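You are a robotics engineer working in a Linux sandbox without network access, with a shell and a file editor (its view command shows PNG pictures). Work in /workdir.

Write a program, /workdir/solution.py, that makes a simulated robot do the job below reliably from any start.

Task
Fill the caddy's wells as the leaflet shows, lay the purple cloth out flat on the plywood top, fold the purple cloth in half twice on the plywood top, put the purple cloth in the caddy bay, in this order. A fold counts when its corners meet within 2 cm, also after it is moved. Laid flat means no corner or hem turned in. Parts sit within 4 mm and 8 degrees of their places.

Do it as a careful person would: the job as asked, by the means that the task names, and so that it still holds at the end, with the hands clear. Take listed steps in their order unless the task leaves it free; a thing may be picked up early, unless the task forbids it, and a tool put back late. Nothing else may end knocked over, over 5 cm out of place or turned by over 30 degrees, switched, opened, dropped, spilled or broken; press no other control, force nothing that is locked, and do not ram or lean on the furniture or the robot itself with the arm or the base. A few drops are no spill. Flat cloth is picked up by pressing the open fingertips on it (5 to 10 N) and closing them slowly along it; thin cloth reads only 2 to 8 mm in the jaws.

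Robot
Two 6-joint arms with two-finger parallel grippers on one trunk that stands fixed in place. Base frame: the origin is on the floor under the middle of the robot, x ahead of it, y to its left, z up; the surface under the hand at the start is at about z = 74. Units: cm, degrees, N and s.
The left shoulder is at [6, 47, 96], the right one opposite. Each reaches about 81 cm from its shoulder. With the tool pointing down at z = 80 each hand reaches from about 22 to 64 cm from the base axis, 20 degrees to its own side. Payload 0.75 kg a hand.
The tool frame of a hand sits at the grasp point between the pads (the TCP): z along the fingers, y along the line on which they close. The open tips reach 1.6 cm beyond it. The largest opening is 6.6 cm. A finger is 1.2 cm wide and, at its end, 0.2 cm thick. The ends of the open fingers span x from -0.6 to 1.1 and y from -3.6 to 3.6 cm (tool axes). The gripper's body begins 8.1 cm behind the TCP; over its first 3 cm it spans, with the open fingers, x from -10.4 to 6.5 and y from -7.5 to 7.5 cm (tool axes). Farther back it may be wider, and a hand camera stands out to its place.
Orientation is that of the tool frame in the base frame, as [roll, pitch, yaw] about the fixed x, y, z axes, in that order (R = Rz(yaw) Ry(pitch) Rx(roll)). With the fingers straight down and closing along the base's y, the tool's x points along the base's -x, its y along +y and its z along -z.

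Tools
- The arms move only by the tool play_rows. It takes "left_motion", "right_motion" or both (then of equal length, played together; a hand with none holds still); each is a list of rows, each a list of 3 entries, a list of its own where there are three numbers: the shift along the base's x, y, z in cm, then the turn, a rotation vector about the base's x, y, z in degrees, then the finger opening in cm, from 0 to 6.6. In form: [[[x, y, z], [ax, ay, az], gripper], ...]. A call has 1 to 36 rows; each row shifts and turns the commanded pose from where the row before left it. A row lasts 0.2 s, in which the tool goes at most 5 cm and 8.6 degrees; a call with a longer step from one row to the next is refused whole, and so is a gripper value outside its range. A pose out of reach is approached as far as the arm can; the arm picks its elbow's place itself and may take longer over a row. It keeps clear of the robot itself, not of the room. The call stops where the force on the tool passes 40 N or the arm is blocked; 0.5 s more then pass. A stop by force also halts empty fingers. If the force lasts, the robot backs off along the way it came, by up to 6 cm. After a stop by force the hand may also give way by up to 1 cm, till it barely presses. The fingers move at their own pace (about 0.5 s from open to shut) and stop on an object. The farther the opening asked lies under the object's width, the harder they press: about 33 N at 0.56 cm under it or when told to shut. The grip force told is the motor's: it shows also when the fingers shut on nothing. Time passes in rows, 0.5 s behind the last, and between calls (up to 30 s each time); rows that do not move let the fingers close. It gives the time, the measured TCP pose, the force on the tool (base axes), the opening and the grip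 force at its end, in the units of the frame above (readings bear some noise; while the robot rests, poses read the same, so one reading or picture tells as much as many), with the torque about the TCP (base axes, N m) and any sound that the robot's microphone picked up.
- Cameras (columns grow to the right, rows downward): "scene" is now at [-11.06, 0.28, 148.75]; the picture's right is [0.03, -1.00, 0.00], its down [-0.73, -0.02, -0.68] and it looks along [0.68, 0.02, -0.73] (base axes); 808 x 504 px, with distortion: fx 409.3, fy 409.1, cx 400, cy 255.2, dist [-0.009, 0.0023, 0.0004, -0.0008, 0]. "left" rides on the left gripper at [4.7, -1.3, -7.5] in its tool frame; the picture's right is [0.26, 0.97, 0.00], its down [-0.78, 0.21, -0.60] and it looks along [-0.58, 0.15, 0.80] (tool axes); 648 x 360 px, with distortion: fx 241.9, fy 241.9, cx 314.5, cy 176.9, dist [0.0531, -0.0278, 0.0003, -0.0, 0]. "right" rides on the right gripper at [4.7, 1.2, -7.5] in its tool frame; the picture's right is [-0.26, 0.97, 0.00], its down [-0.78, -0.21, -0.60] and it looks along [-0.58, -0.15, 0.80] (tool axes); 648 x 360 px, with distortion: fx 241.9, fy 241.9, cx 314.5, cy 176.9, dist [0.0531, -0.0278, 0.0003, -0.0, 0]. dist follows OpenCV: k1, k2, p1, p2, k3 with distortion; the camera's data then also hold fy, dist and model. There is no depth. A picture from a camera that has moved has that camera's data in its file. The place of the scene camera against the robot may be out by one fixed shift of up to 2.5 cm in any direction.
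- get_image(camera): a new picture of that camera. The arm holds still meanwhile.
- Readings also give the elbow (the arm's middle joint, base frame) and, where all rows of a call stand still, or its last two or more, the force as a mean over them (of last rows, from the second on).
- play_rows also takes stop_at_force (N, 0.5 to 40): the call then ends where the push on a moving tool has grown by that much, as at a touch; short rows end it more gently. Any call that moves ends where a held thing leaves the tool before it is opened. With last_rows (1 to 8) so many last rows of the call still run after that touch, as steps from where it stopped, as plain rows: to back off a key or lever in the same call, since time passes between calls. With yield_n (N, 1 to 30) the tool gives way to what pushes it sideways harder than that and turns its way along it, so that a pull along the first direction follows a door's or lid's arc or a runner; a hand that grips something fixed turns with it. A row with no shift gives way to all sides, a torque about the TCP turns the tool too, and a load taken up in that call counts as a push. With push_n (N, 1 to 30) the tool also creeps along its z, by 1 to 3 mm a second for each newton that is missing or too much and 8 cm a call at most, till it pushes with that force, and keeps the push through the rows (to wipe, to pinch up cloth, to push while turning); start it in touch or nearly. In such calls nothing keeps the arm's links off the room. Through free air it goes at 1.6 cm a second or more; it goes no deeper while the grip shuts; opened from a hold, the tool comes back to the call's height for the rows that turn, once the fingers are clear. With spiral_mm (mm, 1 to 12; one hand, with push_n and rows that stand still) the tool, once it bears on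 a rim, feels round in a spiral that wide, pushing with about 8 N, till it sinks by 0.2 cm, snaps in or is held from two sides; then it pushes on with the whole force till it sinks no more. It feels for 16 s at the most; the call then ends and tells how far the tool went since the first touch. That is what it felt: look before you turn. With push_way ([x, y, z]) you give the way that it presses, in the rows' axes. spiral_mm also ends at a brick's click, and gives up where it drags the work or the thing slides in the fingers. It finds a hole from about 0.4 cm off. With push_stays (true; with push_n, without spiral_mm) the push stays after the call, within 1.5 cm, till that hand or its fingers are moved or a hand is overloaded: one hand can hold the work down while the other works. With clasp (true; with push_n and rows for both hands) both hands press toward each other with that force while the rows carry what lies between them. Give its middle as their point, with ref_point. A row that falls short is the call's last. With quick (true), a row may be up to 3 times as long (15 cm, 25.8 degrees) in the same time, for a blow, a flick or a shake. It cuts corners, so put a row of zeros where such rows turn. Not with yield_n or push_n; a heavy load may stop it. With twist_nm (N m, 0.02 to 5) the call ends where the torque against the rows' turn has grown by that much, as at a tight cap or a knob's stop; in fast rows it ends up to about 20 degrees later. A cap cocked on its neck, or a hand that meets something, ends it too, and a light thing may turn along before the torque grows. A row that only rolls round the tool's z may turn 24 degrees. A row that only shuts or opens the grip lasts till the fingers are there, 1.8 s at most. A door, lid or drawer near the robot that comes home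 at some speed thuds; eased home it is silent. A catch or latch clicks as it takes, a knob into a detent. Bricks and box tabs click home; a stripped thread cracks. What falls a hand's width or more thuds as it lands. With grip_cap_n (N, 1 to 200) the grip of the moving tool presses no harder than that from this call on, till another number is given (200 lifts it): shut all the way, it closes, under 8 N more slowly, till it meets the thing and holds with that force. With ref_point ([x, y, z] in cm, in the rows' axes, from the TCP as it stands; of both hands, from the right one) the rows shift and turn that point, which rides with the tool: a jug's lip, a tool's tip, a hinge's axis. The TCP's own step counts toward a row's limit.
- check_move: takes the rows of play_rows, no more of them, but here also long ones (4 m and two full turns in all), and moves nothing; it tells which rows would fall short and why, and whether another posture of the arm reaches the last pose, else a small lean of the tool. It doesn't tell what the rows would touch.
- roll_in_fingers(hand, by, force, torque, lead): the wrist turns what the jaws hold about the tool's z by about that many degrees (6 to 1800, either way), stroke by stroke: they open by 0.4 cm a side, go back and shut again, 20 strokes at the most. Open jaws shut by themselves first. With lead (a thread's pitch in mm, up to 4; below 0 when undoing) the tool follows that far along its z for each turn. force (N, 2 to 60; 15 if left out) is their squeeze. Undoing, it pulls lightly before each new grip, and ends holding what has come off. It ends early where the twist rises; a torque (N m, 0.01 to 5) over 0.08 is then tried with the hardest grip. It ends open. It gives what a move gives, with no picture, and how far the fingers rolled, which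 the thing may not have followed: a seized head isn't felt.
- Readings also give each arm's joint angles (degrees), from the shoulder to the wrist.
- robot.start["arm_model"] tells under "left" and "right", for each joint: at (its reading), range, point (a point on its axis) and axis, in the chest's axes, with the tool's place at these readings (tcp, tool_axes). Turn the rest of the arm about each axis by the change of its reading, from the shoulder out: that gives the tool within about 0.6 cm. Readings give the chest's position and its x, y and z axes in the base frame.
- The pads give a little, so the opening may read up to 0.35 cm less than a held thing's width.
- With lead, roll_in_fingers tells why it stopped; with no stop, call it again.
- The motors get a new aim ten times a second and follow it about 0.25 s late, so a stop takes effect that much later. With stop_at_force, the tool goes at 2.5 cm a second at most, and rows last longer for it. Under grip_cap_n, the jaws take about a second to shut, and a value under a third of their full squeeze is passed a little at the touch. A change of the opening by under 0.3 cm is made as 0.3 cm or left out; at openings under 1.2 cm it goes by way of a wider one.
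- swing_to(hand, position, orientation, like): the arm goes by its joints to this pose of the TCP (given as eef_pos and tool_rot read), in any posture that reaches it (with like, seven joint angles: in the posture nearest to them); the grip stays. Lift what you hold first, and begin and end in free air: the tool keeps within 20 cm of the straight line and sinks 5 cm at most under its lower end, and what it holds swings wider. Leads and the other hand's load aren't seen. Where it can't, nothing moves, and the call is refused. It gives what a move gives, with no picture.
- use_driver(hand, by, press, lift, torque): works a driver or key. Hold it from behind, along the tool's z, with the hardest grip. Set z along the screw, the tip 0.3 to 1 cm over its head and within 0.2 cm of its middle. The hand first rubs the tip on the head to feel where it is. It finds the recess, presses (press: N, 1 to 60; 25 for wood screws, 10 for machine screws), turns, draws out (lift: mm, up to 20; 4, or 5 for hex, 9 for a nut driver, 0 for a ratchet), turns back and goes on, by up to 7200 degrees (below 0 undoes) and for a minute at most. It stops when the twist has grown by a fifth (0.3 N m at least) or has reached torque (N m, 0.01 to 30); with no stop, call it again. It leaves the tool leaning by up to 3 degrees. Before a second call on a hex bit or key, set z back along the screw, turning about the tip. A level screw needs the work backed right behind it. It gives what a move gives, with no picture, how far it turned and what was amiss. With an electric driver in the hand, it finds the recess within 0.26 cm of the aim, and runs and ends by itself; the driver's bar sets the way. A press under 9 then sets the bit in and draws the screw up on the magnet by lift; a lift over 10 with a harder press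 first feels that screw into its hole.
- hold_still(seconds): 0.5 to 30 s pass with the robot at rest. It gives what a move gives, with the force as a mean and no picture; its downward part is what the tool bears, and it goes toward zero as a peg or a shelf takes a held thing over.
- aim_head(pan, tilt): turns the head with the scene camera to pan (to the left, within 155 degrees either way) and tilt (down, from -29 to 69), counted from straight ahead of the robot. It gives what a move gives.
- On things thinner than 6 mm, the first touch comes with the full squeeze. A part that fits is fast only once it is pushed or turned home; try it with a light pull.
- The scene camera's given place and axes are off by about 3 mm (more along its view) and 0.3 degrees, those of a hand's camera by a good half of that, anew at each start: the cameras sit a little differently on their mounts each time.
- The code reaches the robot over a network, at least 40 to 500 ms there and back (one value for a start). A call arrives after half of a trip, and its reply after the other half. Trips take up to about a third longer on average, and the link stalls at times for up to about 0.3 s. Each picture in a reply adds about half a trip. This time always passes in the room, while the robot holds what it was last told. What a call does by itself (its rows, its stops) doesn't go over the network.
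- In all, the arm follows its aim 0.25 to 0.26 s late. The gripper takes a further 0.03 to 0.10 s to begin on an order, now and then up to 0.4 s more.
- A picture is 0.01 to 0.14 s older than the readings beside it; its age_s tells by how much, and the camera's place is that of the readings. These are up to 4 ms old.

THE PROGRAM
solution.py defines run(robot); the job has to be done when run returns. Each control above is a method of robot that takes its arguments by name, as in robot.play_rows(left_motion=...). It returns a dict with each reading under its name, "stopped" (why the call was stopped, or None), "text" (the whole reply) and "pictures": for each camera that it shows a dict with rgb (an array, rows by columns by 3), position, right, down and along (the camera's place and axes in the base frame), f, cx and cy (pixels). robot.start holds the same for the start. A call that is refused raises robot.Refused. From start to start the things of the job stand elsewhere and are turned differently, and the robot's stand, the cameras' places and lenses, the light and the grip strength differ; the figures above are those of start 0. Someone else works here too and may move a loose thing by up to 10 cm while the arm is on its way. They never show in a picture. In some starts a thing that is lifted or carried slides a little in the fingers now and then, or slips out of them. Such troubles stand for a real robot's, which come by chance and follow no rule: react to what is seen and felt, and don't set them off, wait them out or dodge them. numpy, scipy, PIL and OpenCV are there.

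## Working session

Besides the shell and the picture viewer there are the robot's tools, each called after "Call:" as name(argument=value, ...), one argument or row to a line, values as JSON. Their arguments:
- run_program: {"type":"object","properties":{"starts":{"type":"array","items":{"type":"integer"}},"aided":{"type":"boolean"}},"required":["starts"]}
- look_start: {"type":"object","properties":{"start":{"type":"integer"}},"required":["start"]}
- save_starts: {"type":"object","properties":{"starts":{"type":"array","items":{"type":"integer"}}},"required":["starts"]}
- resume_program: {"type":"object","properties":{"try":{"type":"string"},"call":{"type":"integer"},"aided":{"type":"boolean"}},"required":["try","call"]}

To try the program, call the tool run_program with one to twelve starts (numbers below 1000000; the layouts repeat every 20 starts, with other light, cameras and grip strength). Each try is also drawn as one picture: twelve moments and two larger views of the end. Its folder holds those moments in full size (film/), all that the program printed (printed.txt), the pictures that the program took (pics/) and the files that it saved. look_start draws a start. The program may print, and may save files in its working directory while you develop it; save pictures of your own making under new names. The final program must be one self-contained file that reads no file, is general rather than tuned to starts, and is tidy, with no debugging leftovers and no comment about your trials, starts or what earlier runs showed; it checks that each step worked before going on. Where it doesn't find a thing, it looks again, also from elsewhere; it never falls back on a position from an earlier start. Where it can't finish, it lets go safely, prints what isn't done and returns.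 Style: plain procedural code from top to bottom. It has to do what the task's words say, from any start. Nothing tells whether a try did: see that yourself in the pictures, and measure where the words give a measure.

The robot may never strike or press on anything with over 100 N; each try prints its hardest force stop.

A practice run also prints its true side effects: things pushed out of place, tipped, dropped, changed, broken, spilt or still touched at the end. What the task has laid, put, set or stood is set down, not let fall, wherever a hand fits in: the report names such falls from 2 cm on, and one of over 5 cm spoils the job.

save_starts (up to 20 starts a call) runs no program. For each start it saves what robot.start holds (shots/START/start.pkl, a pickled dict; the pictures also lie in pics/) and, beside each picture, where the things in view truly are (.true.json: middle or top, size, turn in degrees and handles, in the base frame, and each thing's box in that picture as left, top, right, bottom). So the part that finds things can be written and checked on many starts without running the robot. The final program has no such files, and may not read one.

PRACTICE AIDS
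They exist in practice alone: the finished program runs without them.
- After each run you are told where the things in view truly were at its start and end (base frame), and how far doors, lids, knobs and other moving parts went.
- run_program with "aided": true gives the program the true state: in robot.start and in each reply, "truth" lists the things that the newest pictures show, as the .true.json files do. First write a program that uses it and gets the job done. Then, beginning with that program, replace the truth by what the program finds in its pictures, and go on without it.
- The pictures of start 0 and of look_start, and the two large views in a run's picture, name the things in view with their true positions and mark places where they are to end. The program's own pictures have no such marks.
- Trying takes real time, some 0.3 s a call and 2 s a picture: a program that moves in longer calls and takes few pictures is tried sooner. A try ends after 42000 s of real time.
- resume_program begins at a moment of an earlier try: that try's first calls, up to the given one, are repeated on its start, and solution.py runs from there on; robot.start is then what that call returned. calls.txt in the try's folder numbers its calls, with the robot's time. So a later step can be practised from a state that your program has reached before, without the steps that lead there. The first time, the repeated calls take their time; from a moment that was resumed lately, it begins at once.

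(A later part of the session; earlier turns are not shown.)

```bash
cd /workdir; ls; wc -l src/*.py
```

```text
__pycache__
capt.py
cv.py
dev0.py
exp_c1.py
exp_c2.py
exp_c3.py
exp_c4.py
exp_c5.py
exp_cal.py
exp_common.py
exp_common2.py
exp_common3.py
exp_common4.py
exp_common5.py
exp_f1.py
exp_f2.py
exp_f3.py
exp_f4.py
exp_f5.py
exp_f6.py
exp_f7.py
exp_f8.py
exp_fine.py
exp_i1.py
exp_k1.py
exp_m1.py
fake.py
fake2.py
fake3.py
fake4.py
fv.py
jobat.py
kv.py
lib0.py
mk.sh
mkres.py
mont.py
pics
pp.py
pv.py
runlib.py
runs
rv.py
sc.py
shots
sm.py
solution.py
src
start0
t1.py
t10.py
t11.py
t12.py
t13.py
t14.py
t15.py
t16.py
t17.py
t18.py
t19.py
t2.py
t20.py
t21.py
t22.py
t23.py
t24.py
t25.py
t26.py
t27.py
t28.py
t29.py
t3.py
t30.py
t31.py
t32.py
t33.py
t34.py
t35.py
t36.py
t37.py
t38.py
t4.py
t5.py
t6.py
t7.py
t8.py
t9.py
tcal.py
tmp
tv.py
txt.py
   189 src/base.py
   159 src/caddy.py
    76 src/calib.py
   139 src/camera.py
   125 src/clothsee.py
    47 src/colours.py
   117 src/dev.py
   349 src/fill.py
   200 src/flatten.py
   158 src/fold.py
   102 src/grasp.py
   119 src/items.py
   283 src/motion.py
   189 src/partsee.py
   146 src/room.py
   118 src/touch.py
  2516 total
```

```bash
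cd /workdir; cat src/base.py src/motion.py src/touch.py
```

```text
import functools
import math

import cv2
import numpy as np
from scipy import ndimage
from scipy.optimize import least_squares
from scipy.spatial.transform import Rotation

# ---------------------------------------------------------------- geometry

TOOL_DOWN = np.diag([-1.0, 1.0, -1.0])
MIRROR = np.diag([1.0, -1.0, 1.0])
UP = np.array([0.0, 0.0, 1.0])


def rot_x(deg):
    c, s = math.cos(math.radians(deg)), math.sin(math.radians(deg))
    return np.array([[1, 0, 0], [0, c, -s], [0, s, c]])


def rot_y(deg):
    c, s = math.cos(math.radians(deg)), math.sin(math.radians(deg))
    return np.array([[c, 0, s], [0, 1, 0], [-s, 0, c]])


def rot_z(deg):
    c, s = math.cos(math.radians(deg)), math.sin(math.radians(deg))
    return np.array([[c, -s, 0], [s, c, 0], [0, 0, 1]])


def rot_vec(deg):
    """Rotation matrix of a rotation vector given in degrees."""
    return cv2.Rodrigues(np.radians(np.asarray(deg, float)))[0]


def vec_rot(matrix):
    """Rotation vector, in degrees, of a rotation matrix."""
    return Rotation.from_matrix(matrix).as_rotvec(degrees=True)


def tool_rot(azimuth, tilt=0.0):
    """Tool orientation: fingers down, leaning by tilt toward azimuth, closing across it."""
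    return rot_z(azimuth) @ rot_y(-tilt) @ TOOL_DOWN


def wrap(deg, period=360.0):
    return (deg + period / 2) % period - period / 2


def heading(vector):
    return math.degrees(math.atan2(vector[1], vector[0]))


def direction(deg):
    return np.array([math.cos(math.radians(deg)), math.sin(math.radians(deg))])


def unit(vector):
    vector = np.asarray(vector, float)
    return vector / max(np.linalg.norm(vector), 1e-9)


def at_height(xy, z):
    return np.array([xy[0], xy[1], z], float)


def turned(points, deg):
    return np.asarray(points, float) @ rot_z(deg)[:2, :2].T


def box_corners(middle, yaw, size):
    return middle + turned(np.array([[1, 1], [-1, 1], [-1, -1], [1, -1]]) * np.asarray(size) / 2, yaw)


def lattice(*ranges):
    """All combinations of the given coordinates, one point to a row."""
    return np.stack(np.meshgrid(*ranges, indexing="ij"), -1).reshape(-1, len(ranges)).astype(float)


def box_distance(points, low, high):
    """Signed distance from points to the box between two corners."""
    gaps = np.maximum(np.subtract(low, points), np.subtract(points, high))
    return np.linalg.norm(np.maximum(gaps, 0), axis=-1) + np.minimum(gaps.max(-1), 0)


# -------------------------------------------------------------- kinematics

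SHOULDER = {"left": np.array([6.0, 47.0, 96.0]), "right": np.array([6.0, -47.0, 96.0])}
UPPER_ARM, FOREARM, HAND_LENGTH, ELBOW_OFFSET = 30.594, 30.0, 20.0, 11.31
JOINT_LOW = np.array([-100.0, -70.0, 33.0, -115.0, 14.0, -168.0])
JOINT_HIGH = np.array([100.0, 66.0, 165.0, 115.0, 120.0, 168.0])
TOOL_IN_WRIST = np.array([[0.0, 0.0, 1.0], [0.0, 1.0, 0.0], [-1.0, 0.0, 0.0]])


def arm_points(hand, q):
    """Elbow, wrist, TCP and tool orientation for the six joint angles."""
    waist = rot_z(q[0])
    elbow = waist @ rot_y(q[1] + ELBOW_OFFSET)[:, 2] * UPPER_ARM
    forearm = waist @ rot_y(q[1] + q[2] - 90)
    wrist = elbow + forearm[:, 0] * FOREARM
    rot = forearm @ rot_x(q[3]) @ rot_y(q[4]) @ rot_x(q[5]) @ TOOL_IN_WRIST
    points = np.array([elbow, wrist, wrist + rot[:, 2] * HAND_LENGTH])
    if hand == "left":
        points, rot = points @ MIRROR, MIRROR @ rot @ MIRROR
    return points + SHOULDER[hand], rot


def forward(hand, q):
    points, rot = arm_points(hand, q)
    return points[2], rot


def inverse(hand, pos, rot):
    """Joint angles of the elbow-up, wrist-bent-down posture; out of reach, the arm comes out straight."""
    wrist = pos - rot[:, 2] * HAND_LENGTH - SHOULDER[hand]
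    if hand == "left":
        wrist, rot = MIRROR @ wrist, MIRROR @ rot @ MIRROR
    reach = math.sqrt(wrist @ wrist)
    waist = heading(wrist)
    rise = math.degrees(math.asin(wrist[2] / reach))
    reach = min(max(reach, 2.0), UPPER_ARM + FOREARM - 1e-6)
    at_shoulder = math.degrees(math.acos((UPPER_ARM ** 2 + reach ** 2 - FOREARM ** 2) / (2 * UPPER_ARM * reach)))
    at_wrist = math.degrees(math.acos((FOREARM ** 2 + reach ** 2 - UPPER_ARM ** 2) / (2 * FOREARM * reach)))
    shoulder = 90 - rise - at_shoulder - ELBOW_OFFSET
    dip = at_wrist - rise
    m = (rot_z(waist) @ rot_y(dip)).T @ rot @ TOOL_IN_WRIST.T
    return np.array([waist, shoulder, dip + 90 - shoulder,
                     math.degrees(math.atan2(m[1, 0], -m[2, 0])),
                     math.degrees(math.acos(min(1.0, max(-1.0, m[0, 0])))),
                     math.degrees(math.atan2(m[0, 1], m[0, 2]))])


def reading(reply, hand):
    """TCP position and orientation as the motors read them."""
    rot = Rotation.from_euler("xyz", reply[hand + "_tool_rot"], degrees=True).as_matrix()
    return np.array(reply[hand + "_eef_pos"], float), rot


def joint_margin(q):
    """Degrees left to the nearest bound of the joints' comfortable range."""
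    return float(min(np.min(q - JOINT_LOW), np.min(JOINT_HIGH - q)))


# An arm's errors: six joint zeros, shift and lean of its foot, three link lengths, shift and turn of its camera.
ERROR_SPREAD = np.array([0.9, 0.5, 0.5, 2.5, 2.5, 2.5, 1.5, 1.5, 0.5, 0.35, 0.35,
                         0.15, 0.15, 0.12, 0.1, 0.1, 0.1, 0.15, 0.15, 0.15])


def true_pose(hand, errors, q):
    """Where the tool truly is when the motors read the joint angles q."""
    (elbow, wrist, tcp), rot = arm_points(hand, q + errors[:6])
    foot = SHOULDER[hand]
    tcp = tcp + errors[11] * (elbow - foot) / UPPER_ARM + errors[12] * (wrist - elbow) / FOREARM + errors[13] * rot[:, 2]
    lean = rot_x(errors[9]) @ rot_y(errors[10])
    return foot + lean @ (tcp - foot) + errors[6:9], lean @ rot


def joints_for(hand, errors, pos, rot):
    """The joint readings at which the tool truly has this pose."""
    lean = rot_x(errors[9]) @ rot_y(errors[10])
    rot = lean.T @ rot
    pos = SHOULDER[hand] + lean.T @ (pos - errors[6:9] - SHOULDER[hand]) - errors[13] * rot[:, 2]
    (elbow, wrist, _), _ = arm_points(hand, inverse(hand, pos, rot))
    pos = pos - errors[11] * (elbow - SHOULDER[hand]) / UPPER_ARM - errors[12] * (wrist - elbow) / FOREARM
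    return inverse(hand, pos, rot) - errors[:6]


def true_camera(hand, errors, q, mount):
    """True place and axes of the hand's camera."""
    pos, rot = true_pose(hand, errors, q)
    return pos + rot @ (mount[0] + errors[14:17]), mount[1] @ (rot @ rot_vec(errors[17:20])).T


def fit_errors(hand, errors, mount, sightings):
    """The arm's errors that best explain where its camera was found to be."""
    def misses(values):
        parts = [values / ERROR_SPREAD]
        for q, pos, axes, weight in sightings:
            cam_pos, cam_axes = true_camera(hand, values, q, mount)
            turn = np.degrees(cv2.Rodrigues(cam_axes.T @ axes)[0].ravel())
            parts.append(weight @ np.r_[cam_pos - pos, turn])
        return np.concatenate(parts)

    for _ in range(3):
        now = misses(errors)
        slopes = np.stack([(misses(errors + 1e-4 * e) - now) / 1e-4 for e in np.eye(len(errors))], 1)
        errors = errors - np.linalg.lstsq(slopes, now, rcond=None)[0]
    return errors, np.linalg.norm(misses(errors)[len(errors):].reshape(-1, 6), axis=1)


# ------------------------------------------------------------------ moving

HANDS = ("left", "right")
PARK = {"left": np.array([28.0, 58.0, 106.0]), "right": np.array([28.0, -62.0, 106.0])}
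FULL_OPEN, LONGEST_REACH = 6.6, 59.6
TIP = np.array([0.65, 0.0, 1.55])


def take_readings(job, reply):
    for hand in HANDS:
        pos, rot = reading(reply, hand)
        job[hand].update(read=(pos, rot), q=inverse(hand, pos, rot), opening=reply[hand + "_opening"],
                         force=np.array(reply[hand + "_contact_force"], float))
    job["time"] = reply["t"]


def new_job(robot):
    job = {"robot": robot, "table": 74.0, "light": {}, "loose": {}, "seated": set(), "leaflet": None}
    for hand in HANDS:
        pos, rot = reading(robot.start, hand)
        cam = camera_of(robot.start["pictures"][hand])
        job[hand] = {"grip": FULL_OPEN, "errors": np.zeros(len(ERROR_SPREAD)), "sightings": [],
                     "mount": (rot.T @ (cam["pos"] - pos), cam["axes"] @ rot)}
    take_readings(job, robot.start)
    for hand in HANDS:
        forget_command(job, hand)
    return job


def tool_pose(job, hand):
    return true_pose(hand, job[hand]["errors"], job[hand]["q"])


def aimed_pose(job, hand):
    return true_pose(hand, job[hand]["errors"], inverse(hand, *job[hand]["aim"]))


def joints_at(job, hand, pos, rot):
    return joints_for(hand, job[hand]["errors"], np.asarray(pos, float), rot)


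def joint_lead(q, slack):
    """How far beyond q the joints must be told to go, against their load and their friction; slack is the way each last turned."""
    dip, roll, bend = np.radians([q[1] + q[2] - 90, q[3], q[4]])
    on_elbow = 1.2 * np.cos(dip) + 0.23 * (np.cos(dip) * np.cos(bend) - np.sin(dip) * np.sin(bend) * np.cos(roll))
    on_shoulder = 0.68 * math.sin(math.radians(q[1] + ELBOW_OFFSET)) + on_elbow / 3
    return slack * [0.12, 0.12 + 0.72 * abs(on_shoulder), 0.32, 0.1, 0.15, 0.15] - [0, 1.3 * on_shoulder, 0.39 * on_elbow, 0, 0, 0]


def forget_command(job, hand):
    """Take the arm to be told to stay where it is, as it is after a stop."""
    arm, slack = job[hand], np.array([0.0, 1, 1, 0, 0, 0])
    arm.update(aim=arm["read"], slack=slack, lead=joint_lead(arm["q"], slack))


def led_rows(arm, hand, rows, moving):
    """The rows to send so that the arm follows the given ones, each with the arm's state after it.

    A move gets one more row in front, which takes up the joints' friction."""
    aims = [arm["aim"]]
    for shift, turn, _ in rows:
        aims.append((aims[-1][0] + shift, rot_vec(turn) @ aims[-1][1]))
    joints = np.array([inverse(hand, *aim) for aim in aims])
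    steps = [(k + 1, joints[k + 1] - joints[k], row[2]) for k, row in enumerate(rows)]
    slack, lead = arm["slack"], arm["lead"]
    command = forward(hand, joints[0] + lead)
    sent = []
    for k, turning, grip in [(0, *steps[0][1:])] * moving + steps:
        slack = np.clip(slack + turning / 0.05, -1, 1)
        lacking = (joint_lead(joints[k], slack) - lead) * moving
        for share in (1.0, 0.6, 0.3, 0.0):
            pos, rot = forward(hand, joints[k] + lead + share * lacking)
            shift, turn = pos - command[0], vec_rot(rot @ command[1].T)
            excess = max(np.linalg.norm(shift) / 4.97, np.linalg.norm(turn) / 8.55, 1.0)
            if excess == 1.0:
                break
        lead, command = lead + share * lacking, (pos, rot)
        sent.append(([(shift / excess).round(4).tolist(), (turn / excess).round(4).tolist(), float(grip)],
                     {"aim": aims[k], "slack": slack, "lead": lead, "grip": grip}))
    return sent


def play_together(job, motions, **options):
    """Play rows on one or both hands and keep track of where they are aimed. Gives why it stopped early, or None."""
    moving = any(np.any(shift) or np.any(turn) for rows in motions.values() for shift, turn, _ in rows)
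    sent = {hand: led_rows(job[hand], hand, rows, moving) for hand, rows in motions.items()}
    for first in range(0, len(next(iter(sent.values()))), 36):
        chunks = {hand: steps[first:first + 36] for hand, steps in sent.items()}
        reply = job["robot"].play_rows(**options, **{hand + "_motion": [row for row, _ in steps] for hand, steps in chunks.items()})
        take_readings(job, reply)
        job["text"] = reply["text"]  # DEV
        stopped = reply["stopped"] or ("out of reach" if "out of reach" in reply["text"] else None)
        for hand, steps in chunks.items():
            arm = job[hand]
            arm.update(steps[-1][1])
            if "push_n" in options:
                arm["aim"] = (at_height(arm["aim"][0], arm["read"][0][2]), arm["aim"][1])
            if stopped or np.linalg.norm(arm["aim"][0] - arm["read"][0]) > 6.0:
                if not stopped: note("ASTRAY", hand, arm["aim"][0], arm["read"][0])  # DEV
                forget_command(job, hand)
        if stopped:
            note("STOPPED", list(motions), stopped[:90], [(tool_pose(job, h)[0].round(1), job[h]["force"]) for h in motions])
            return stopped
    return None


def play(job, hand, rows, **options):
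    return play_together(job, {hand: rows}, **options)


def still_rows(grip, count):
    return [(np.zeros(3), np.zeros(3), grip)] * count


def leg_poses(hand, start_q, goal_q, count):
    """Poses along a straight line of the TCP, the tool turning as the joints would, kept within the arm's reach."""
    start, goal = forward(hand, start_q)[0], forward(hand, goal_q)[0]
    poses = []
    for share in np.arange(1, count + 1) / count:
        rot = forward(hand, start_q + (goal_q - start_q) * share)[1]
        pos = start + (goal - start) * share
        wrist = pos - rot[:, 2] * HAND_LENGTH - SHOULDER[hand]
        poses.append((pos - unit(wrist) * max(0.0, np.linalg.norm(wrist) - LONGEST_REACH), rot))
    return poses


def leg_rows(hand, aim, goal_q, count, grip):
    poses = [aim] + leg_poses(hand, inverse(hand, *aim), goal_q, count)
    return [(b[0] - a[0], vec_rot(b[1] @ a[1].T), grip) for a, b in zip(poses, poses[1:])], poses[-1]


def move_together(job, paths, grips=None, step=4.0, turn=7.5, rest=0, **options):
    """Take one or both tools through lists of true poses, leg by leg, with at most step cm and turn degrees a row."""
    grips = {hand: job[hand]["grip"] for hand in paths} | (grips or {})
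    aims = {hand: job[hand]["aim"] for hand in paths}
    motions = {hand: [] for hand in paths}
    for goals in zip(*paths.values()):
        joints = {hand: joints_at(job, hand, *goal) for hand, goal in zip(paths, goals)}
        count = 1
        while True:
            legs = {hand: leg_rows(hand, aims[hand], joints[hand], count, grips[hand]) for hand in paths}
            excess = max(max(np.linalg.norm(shift) / step, np.linalg.norm(swing) / turn)
                         for rows, _ in legs.values() for shift, swing, _ in rows)
            if excess <= 1.0 or count > 200:
                break
            count = max(count + 1, int(count * excess))
        for hand, (rows, aim) in legs.items():
            motions[hand] += rows
            aims[hand] = aim
    return play_together(job, {hand: rows + still_rows(grips[hand], rest) for hand, rows in motions.items()}, **options)


def move(job, hand, poses, grip=None, **options):
    return move_together(job, {hand: poses}, None if grip is None else {hand: grip}, **options)


def set_grip(job, hand, grip, rows=2, **options):
    return play(job, hand, still_rows(grip, rows), **options)


def resync(job, hands, gain=1.0):
    """Count further moves from where the resting hands have got to, which takes out their lag."""
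    for hand in hands:
        (pos, rot), (read_pos, read_rot) = job[hand]["aim"], job[hand]["read"]
        job[hand]["aim"] = (pos + gain * (read_pos - pos), rot_vec(gain * vec_rot(read_rot @ rot.T)) @ rot)


def arrive(job, poses, tolerance, tries=3, **options):
    """Bring the hands to these poses, correcting until they are within tolerance of them in the level."""
    for _ in range(tries):
        stopped = move_together(job, {hand: [pose] for hand, pose in poses.items()}, rest=2, **options)
        miss = max(np.linalg.norm((tool_pose(job, hand)[0] - pose[0])[:2]) for hand, pose in poses.items())
        note("arrive", [(tool_pose(job, hand)[0] - pose[0]).round(2).tolist() for hand, pose in poses.items()])
        resync(job, poses, 0.8)
        if miss < tolerance or stopped:
            break
    return miss


def raised(pose, height):
    return pose[0] + height * UP, pose[1]


def backed(pose, distance):
    return pose[0] - distance * pose[1][:, 2], pose[1]


def run_up(job, hand, pose, onward):
    """A pose short of this one, from which every joint arrives turning the way that it will go on."""
    q = joints_at(job, hand, *pose)
    way = joints_at(job, hand, *onward) - q
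    return true_pose(hand, job[hand]["errors"], q - np.where(way > -0.05, 1, -1) * np.maximum(np.abs(way), 0.4))


def withdraw(job, hand, poses, step=2.5):
    """Take the hand out into free air, and make sure that it has got there."""
    move(job, hand, poses, step=step, rest=2)
    short = np.linalg.norm(aimed_pose(job, hand)[0] - tool_pose(job, hand)[0])
    note("withdrawn", tool_pose(job, hand)[0] - aimed_pose(job, hand)[0])
    resync(job, [hand])
    if short > 0.6:
        move(job, hand, poses[-1:], rest=1)


def joint_path(job, hand, start, goal):
    """Poses from start to goal along which every joint turns evenly."""
    first, last = joints_at(job, hand, *start), joints_at(job, hand, *goal)
    probes = [forward(hand, first + (last - first) * share) for share in np.linspace(0, 1, 9)]
    count = max(max(np.linalg.norm(b[0] - a[0]) / 4.2, np.linalg.norm(vec_rot(b[1] @ a[1].T)) / 7.6)
                for a, b in zip(probes, probes[1:])) * 8
    shares = np.linspace(0, 1, int(count) + 2)[1:]
    return [true_pose(hand, job[hand]["errors"], first + (last - first) * share) for share in shares]


def path_clearance(job, poses, points, without=None):
    placed = np.array([pos + points @ rot.T for pos, rot in poses])
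    return np.minimum(clearance(job, placed, without), ground_clearance(job, placed)).min(1)


def path_margin(job, poses, points, without):
    """By how much a path keeps its distance from things: 2 cm, or less near its ends if they lie nearer."""
    poses = poses[:1] + [pose for a, b in zip(poses, poses[1:]) for pose in (((a[0] + b[0]) / 2, a[1]), b)]
    room = path_clearance(job, poses, points, without)
    places = np.array([pos for pos, _ in poses])
    wanted = [room[end] + 0.15 * np.linalg.norm(places - places[end], axis=1) for end in (0, -1)]
    return np.min(room + 0.15 - np.minimum(np.minimum(*wanted), 2.0))


def cross_to(job, hand, goal, grip=None, load=None, rest=0):
    """Take the hand to goal through free air, round or over what is in the way; load is a held part and its pose."""
    points = hand_points(job[hand]["opening"] if load else FULL_OPEN)
    if load:
        points = np.vstack([points] + [load[1] + piece_corners(piece) @ load[2].T for piece in PARTS[load[0]]])
    start = aimed_pose(job, hand)
    halfway = true_pose(hand, job[hand]["errors"], (joints_at(job, hand, *start) + joints_at(job, hand, *goal)) / 2)
    best = (-np.inf,)
    for back, up, ends in ((0, 0, 0), (0, 2, 0), (0, 3, 2), (5, 3, 0), (4, 8, 4), (10, 4, 0), (10, 10, 7), (16, 8, 3)):
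        middle = (np.maximum(halfway[0] + [-back, 0, up], [24, -np.inf, 0]), halfway[1])
        stops = [start] + [raised(start, ends)] * (ends > 0) + [middle] * (up > 0) + [raised(goal, ends)] * (ends > 0) + [goal]
        poses = [pose for a, b in zip(stops, stops[1:]) for pose in joint_path(job, hand, a, b)]
        margin = path_margin(job, [start] + poses, points, load and load[0]) - 0.01 * (back + up + ends)
        best = max(best, (margin, poses), key=lambda choice: choice[0])
        if margin > -0.05:
            break
    if up: note("cross", hand, back, up, best[0])  # DEV
    return move(job, hand, best[1], grip, step=4.8, turn=8.3, rest=rest)


def park(job, hand):
    pose = aimed_pose(job, hand)
    if pose[0][2] < job["table"] + 12:
        move(job, hand, [backed(pose, 3), raised(backed(pose, 6), job["table"] + 8 - pose[0][2])])
    cross_to(job, hand, (PARK[hand], tool_rot(0)))


def hand_look(job, hand):
    """A new picture from the hand's camera, placed by what is known of the arm's errors."""
    arm = job[hand]
    cam = camera_of(job["robot"].get_image(camera=hand)["pictures"][hand])
    rot = cam["axes"].T @ arm["mount"][1]
    pos = cam["pos"] - rot @ arm["mount"][0]
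    arm.update(read=(pos, rot), q=inverse(hand, pos, rot))
    cam.update(hidden=finger_mask(cam, pos, rot, arm["opening"]), q=arm["q"], hand=hand, light=job["light"].get(hand))
    return placed_camera(job, cam)


def placed_camera(job, cam):
    arm = job[cam["hand"]]
    pos, axes = true_camera(cam["hand"], arm["errors"], cam["q"], arm["mount"])
    return dict(cam, pos=pos, axes=axes)


def scene_look(job):
    cam = camera_of(job["robot"].get_image(camera="scene")["pictures"]["scene"])
    return dict(moved(cam, job["scene_error"]), light=job["light"].get("scene"))


def viewing_pose(job, hand, target, distance, rot):
    """The tool pose at which the hand's camera sees target clear of the fingers."""
    eye = job[hand]["mount"][0]
    return np.asarray(target, float) - rot @ (unit([-0.3, -0.08 * eye[1], 0.95]) * distance + eye), rot


# ------------------------------------------------------ touching the cloth

THINNEST_HOLD, NEAREST_X = 0.08, 27.0
DOWNWARD = [0, 0, -1]


def fingertips(job, hand):
    pos, rot = tool_pose(job, hand)
    return pos + rot @ TIP


def holds_cloth(job, hands):
    return all(job[hand]["opening"] > THINNEST_HOLD for hand in hands)


def tip_pose(job, xy, height, rot):
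    """The pose with the fingertips' lower edge at this height over the top."""
    return at_height(xy, job["table"] + height + 0.5 * abs(rot[2, 0])) - rot @ TIP, rot


def reaching_pose(job, hand, xy, height, rot):
    """The same, with the tool leaning to or from the shoulder as far as the arm's reach demands."""
    axis = np.cross(at_height(unit(xy - SHOULDER[hand][:2]), 0), UP)
    best = (-np.inf,)
    for lean in sorted(range(-30, 88, 3), key=abs):
        pose = tip_pose(job, xy, height, rot_vec(axis * lean) @ rot)
        best = max(best, (joint_margin(joints_at(job, hand, *pose)), pose), key=lambda choice: choice[0])
        if best[0] > 1:
            break
    return best[1]


def awkwardness(job, hand, pose, opening):
    """Grows as a pose on the top gets near the joints' bounds, or the hand near anything but the cloth."""
    q = joints_at(job, hand, *pose)
    if joint_margin(q) < -2:
        return 200 - joint_margin(q)
    points = pose[0] + hand_points(opening) @ pose[1].T
    room = min(clearance(job, points).min(), caddy_distance(job, points).min(),
               points[-len(BODY_POINTS):, 2].min() - job["table"] - 1)
    return (0.03 * abs(q[5]) + 15 * max(0, 0.5 - joint_margin(q)) + 60 * max(0, 0.8 - room)
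            + 4 * max(0, PLATFORM[1][0] - points[:, 0].min()))


def pinch_rot(job, hand, xy, azimuth, swings=(0,)):
    """The cost and the orientation of the best pinch at xy; it raises a ridge along azimuth, or one of the swings from it."""
    best = (np.inf,)
    for cost, swing, tilt in sorted((0.6 * abs(wrap(swing, 180)) + 0.5 * abs(tilt), swing, tilt)
                                    for swing in swings for tilt in range(-32, 41, 4)):
        if cost < best[0]:
            rot = tool_rot(azimuth + swing, tilt)
            best = min(best, (cost + awkwardness(job, hand, tip_pose(job, xy, 0, rot), FULL_OPEN), rot), key=lambda choice: choice[0])
    return best


def touch_down(job, poses, opening, tolerance):
    """Lower the open fingertips to just over these poses, again and again until they are true along their line of closing."""
    move_together(job, {hand: [raised(backed(pose, 2), 3)] for hand, pose in poses.items()}, dict.fromkeys(poses, opening), rest=1)
    aims = dict(poses)
    for _ in range(4):
        move_together(job, {hand: [raised(pose, 2), raised(pose, 0.6)] for hand, pose in aims.items()}, step=1.5, rest=2)
        misses = {hand: tool_pose(job, hand)[0] - pose[0] for hand, pose in poses.items()}
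        note("touch", [miss.round(2).tolist() for miss in misses.values()])
        if all(abs(misses[hand] @ pose[1][:, 1]) < tolerance and np.linalg.norm(misses[hand][:2]) < 4 * tolerance for hand, pose in poses.items()):
            break
        aims = {hand: (pos - 0.8 * misses[hand] * [1, 1, 0], rot) for hand, (pos, rot) in aims.items()}


def gather(job, hands, force):
    """Press the open fingertips on the cloth and close them slowly along it. Gives whether they hold it."""
    opening = job[hands[0]]["grip"]
    grips = [opening] * (2 + force // 4) + list(np.linspace(opening, 0, 7)[1:]) + [0]
    play_together(job, {hand: [still_rows(grip, 1)[0] for grip in grips] for hand in hands},
                  push_n=force, push_way=DOWNWARD, grip_cap_n=200)
    if any(job[hand]["opening"] > 1.5 for hand in hands):
        play_together(job, {hand: still_rows(0, 2) for hand in hands})
    note("gathered", [(fingertips(job, h).round(2).tolist(), job[h]["opening"], job[h]["force"].tolist()) for h in hands])
    return holds_cloth(job, hands)


def carry(job, paths, **options):
    """Move hands that hold the cloth, going on where only a part of it has slid out. Gives whether they still hold it."""
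    for _ in range(4):
        if not move_together(job, paths, **options) or not holds_cloth(job, paths):
            break
        hand = next(iter(paths))
        places = np.array([pos for pos, _ in paths[hand]])
        far = np.linalg.norm(places - tool_pose(job, hand)[0], axis=1)
        near = int(np.argmin(far))
        passed = near + 1 < len(far) and far[near + 1] < np.linalg.norm(places[near + 1] - places[near])
        paths = {hand: path[near + passed:] for hand, path in paths.items()}
    note("carried", [(fingertips(job, h).round(1).tolist(), job[h]["opening"]) for h in paths])
    return holds_cloth(job, paths)


def let_go(job, hands, way, opening):
    """Open the fingers a little and draw them off the cloth, upward and along way."""
    play_together(job, {hand: still_rows(opening, 2) for hand in hands})
    poses = {hand: aimed_pose(job, hand) for hand in hands}
    paths = {hand: [reaching_pose(job, hand, (pos + rot @ TIP)[:2] + way * far, (pos + rot @ TIP)[2] - job["table"] + high, rot)
                    for far, high in ((0.5, 2.2), (1.5, 5), (1.5, 10))] for hand, (pos, rot) in poses.items()}
    if move_together(job, paths, step=2.5):
        move_together(job, {hand: path[-1:] for hand, path in paths.items()}, step=2.5)


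def slide(job, start, end):
    """Press the left hand's shut fingers on the cloth at start and draw it along the top to end."""
    places = np.linspace(start, end, 4)
    paths = [[reaching_pose(job, "left", xy, 0.1, tool_rot(azimuth)) for xy in places] for azimuth in range(-120, 121, 30)]
    path = min(paths, key=lambda poses: sum(awkwardness(job, "left", pose, 0) for pose in poses))
    cross_to(job, "left", reaching_pose(job, "left", start, 7, path[0][1]), 0)
    move(job, "left", [raised(path[0], 2.5), path[0]], step=2.5)
    move(job, "left", [path[0]] * 2 + path, step=2.8, rest=1, push_n=6, push_way=DOWNWARD)
    note("slid", fingertips(job, "left") - at_height(end, job["table"]))
    pos, rot = aimed_pose(job, "left")
    move(job, "left", [reaching_pose(job, "left", (pos + rot @ TIP)[:2], height, rot) for height in (3, 9)])
```

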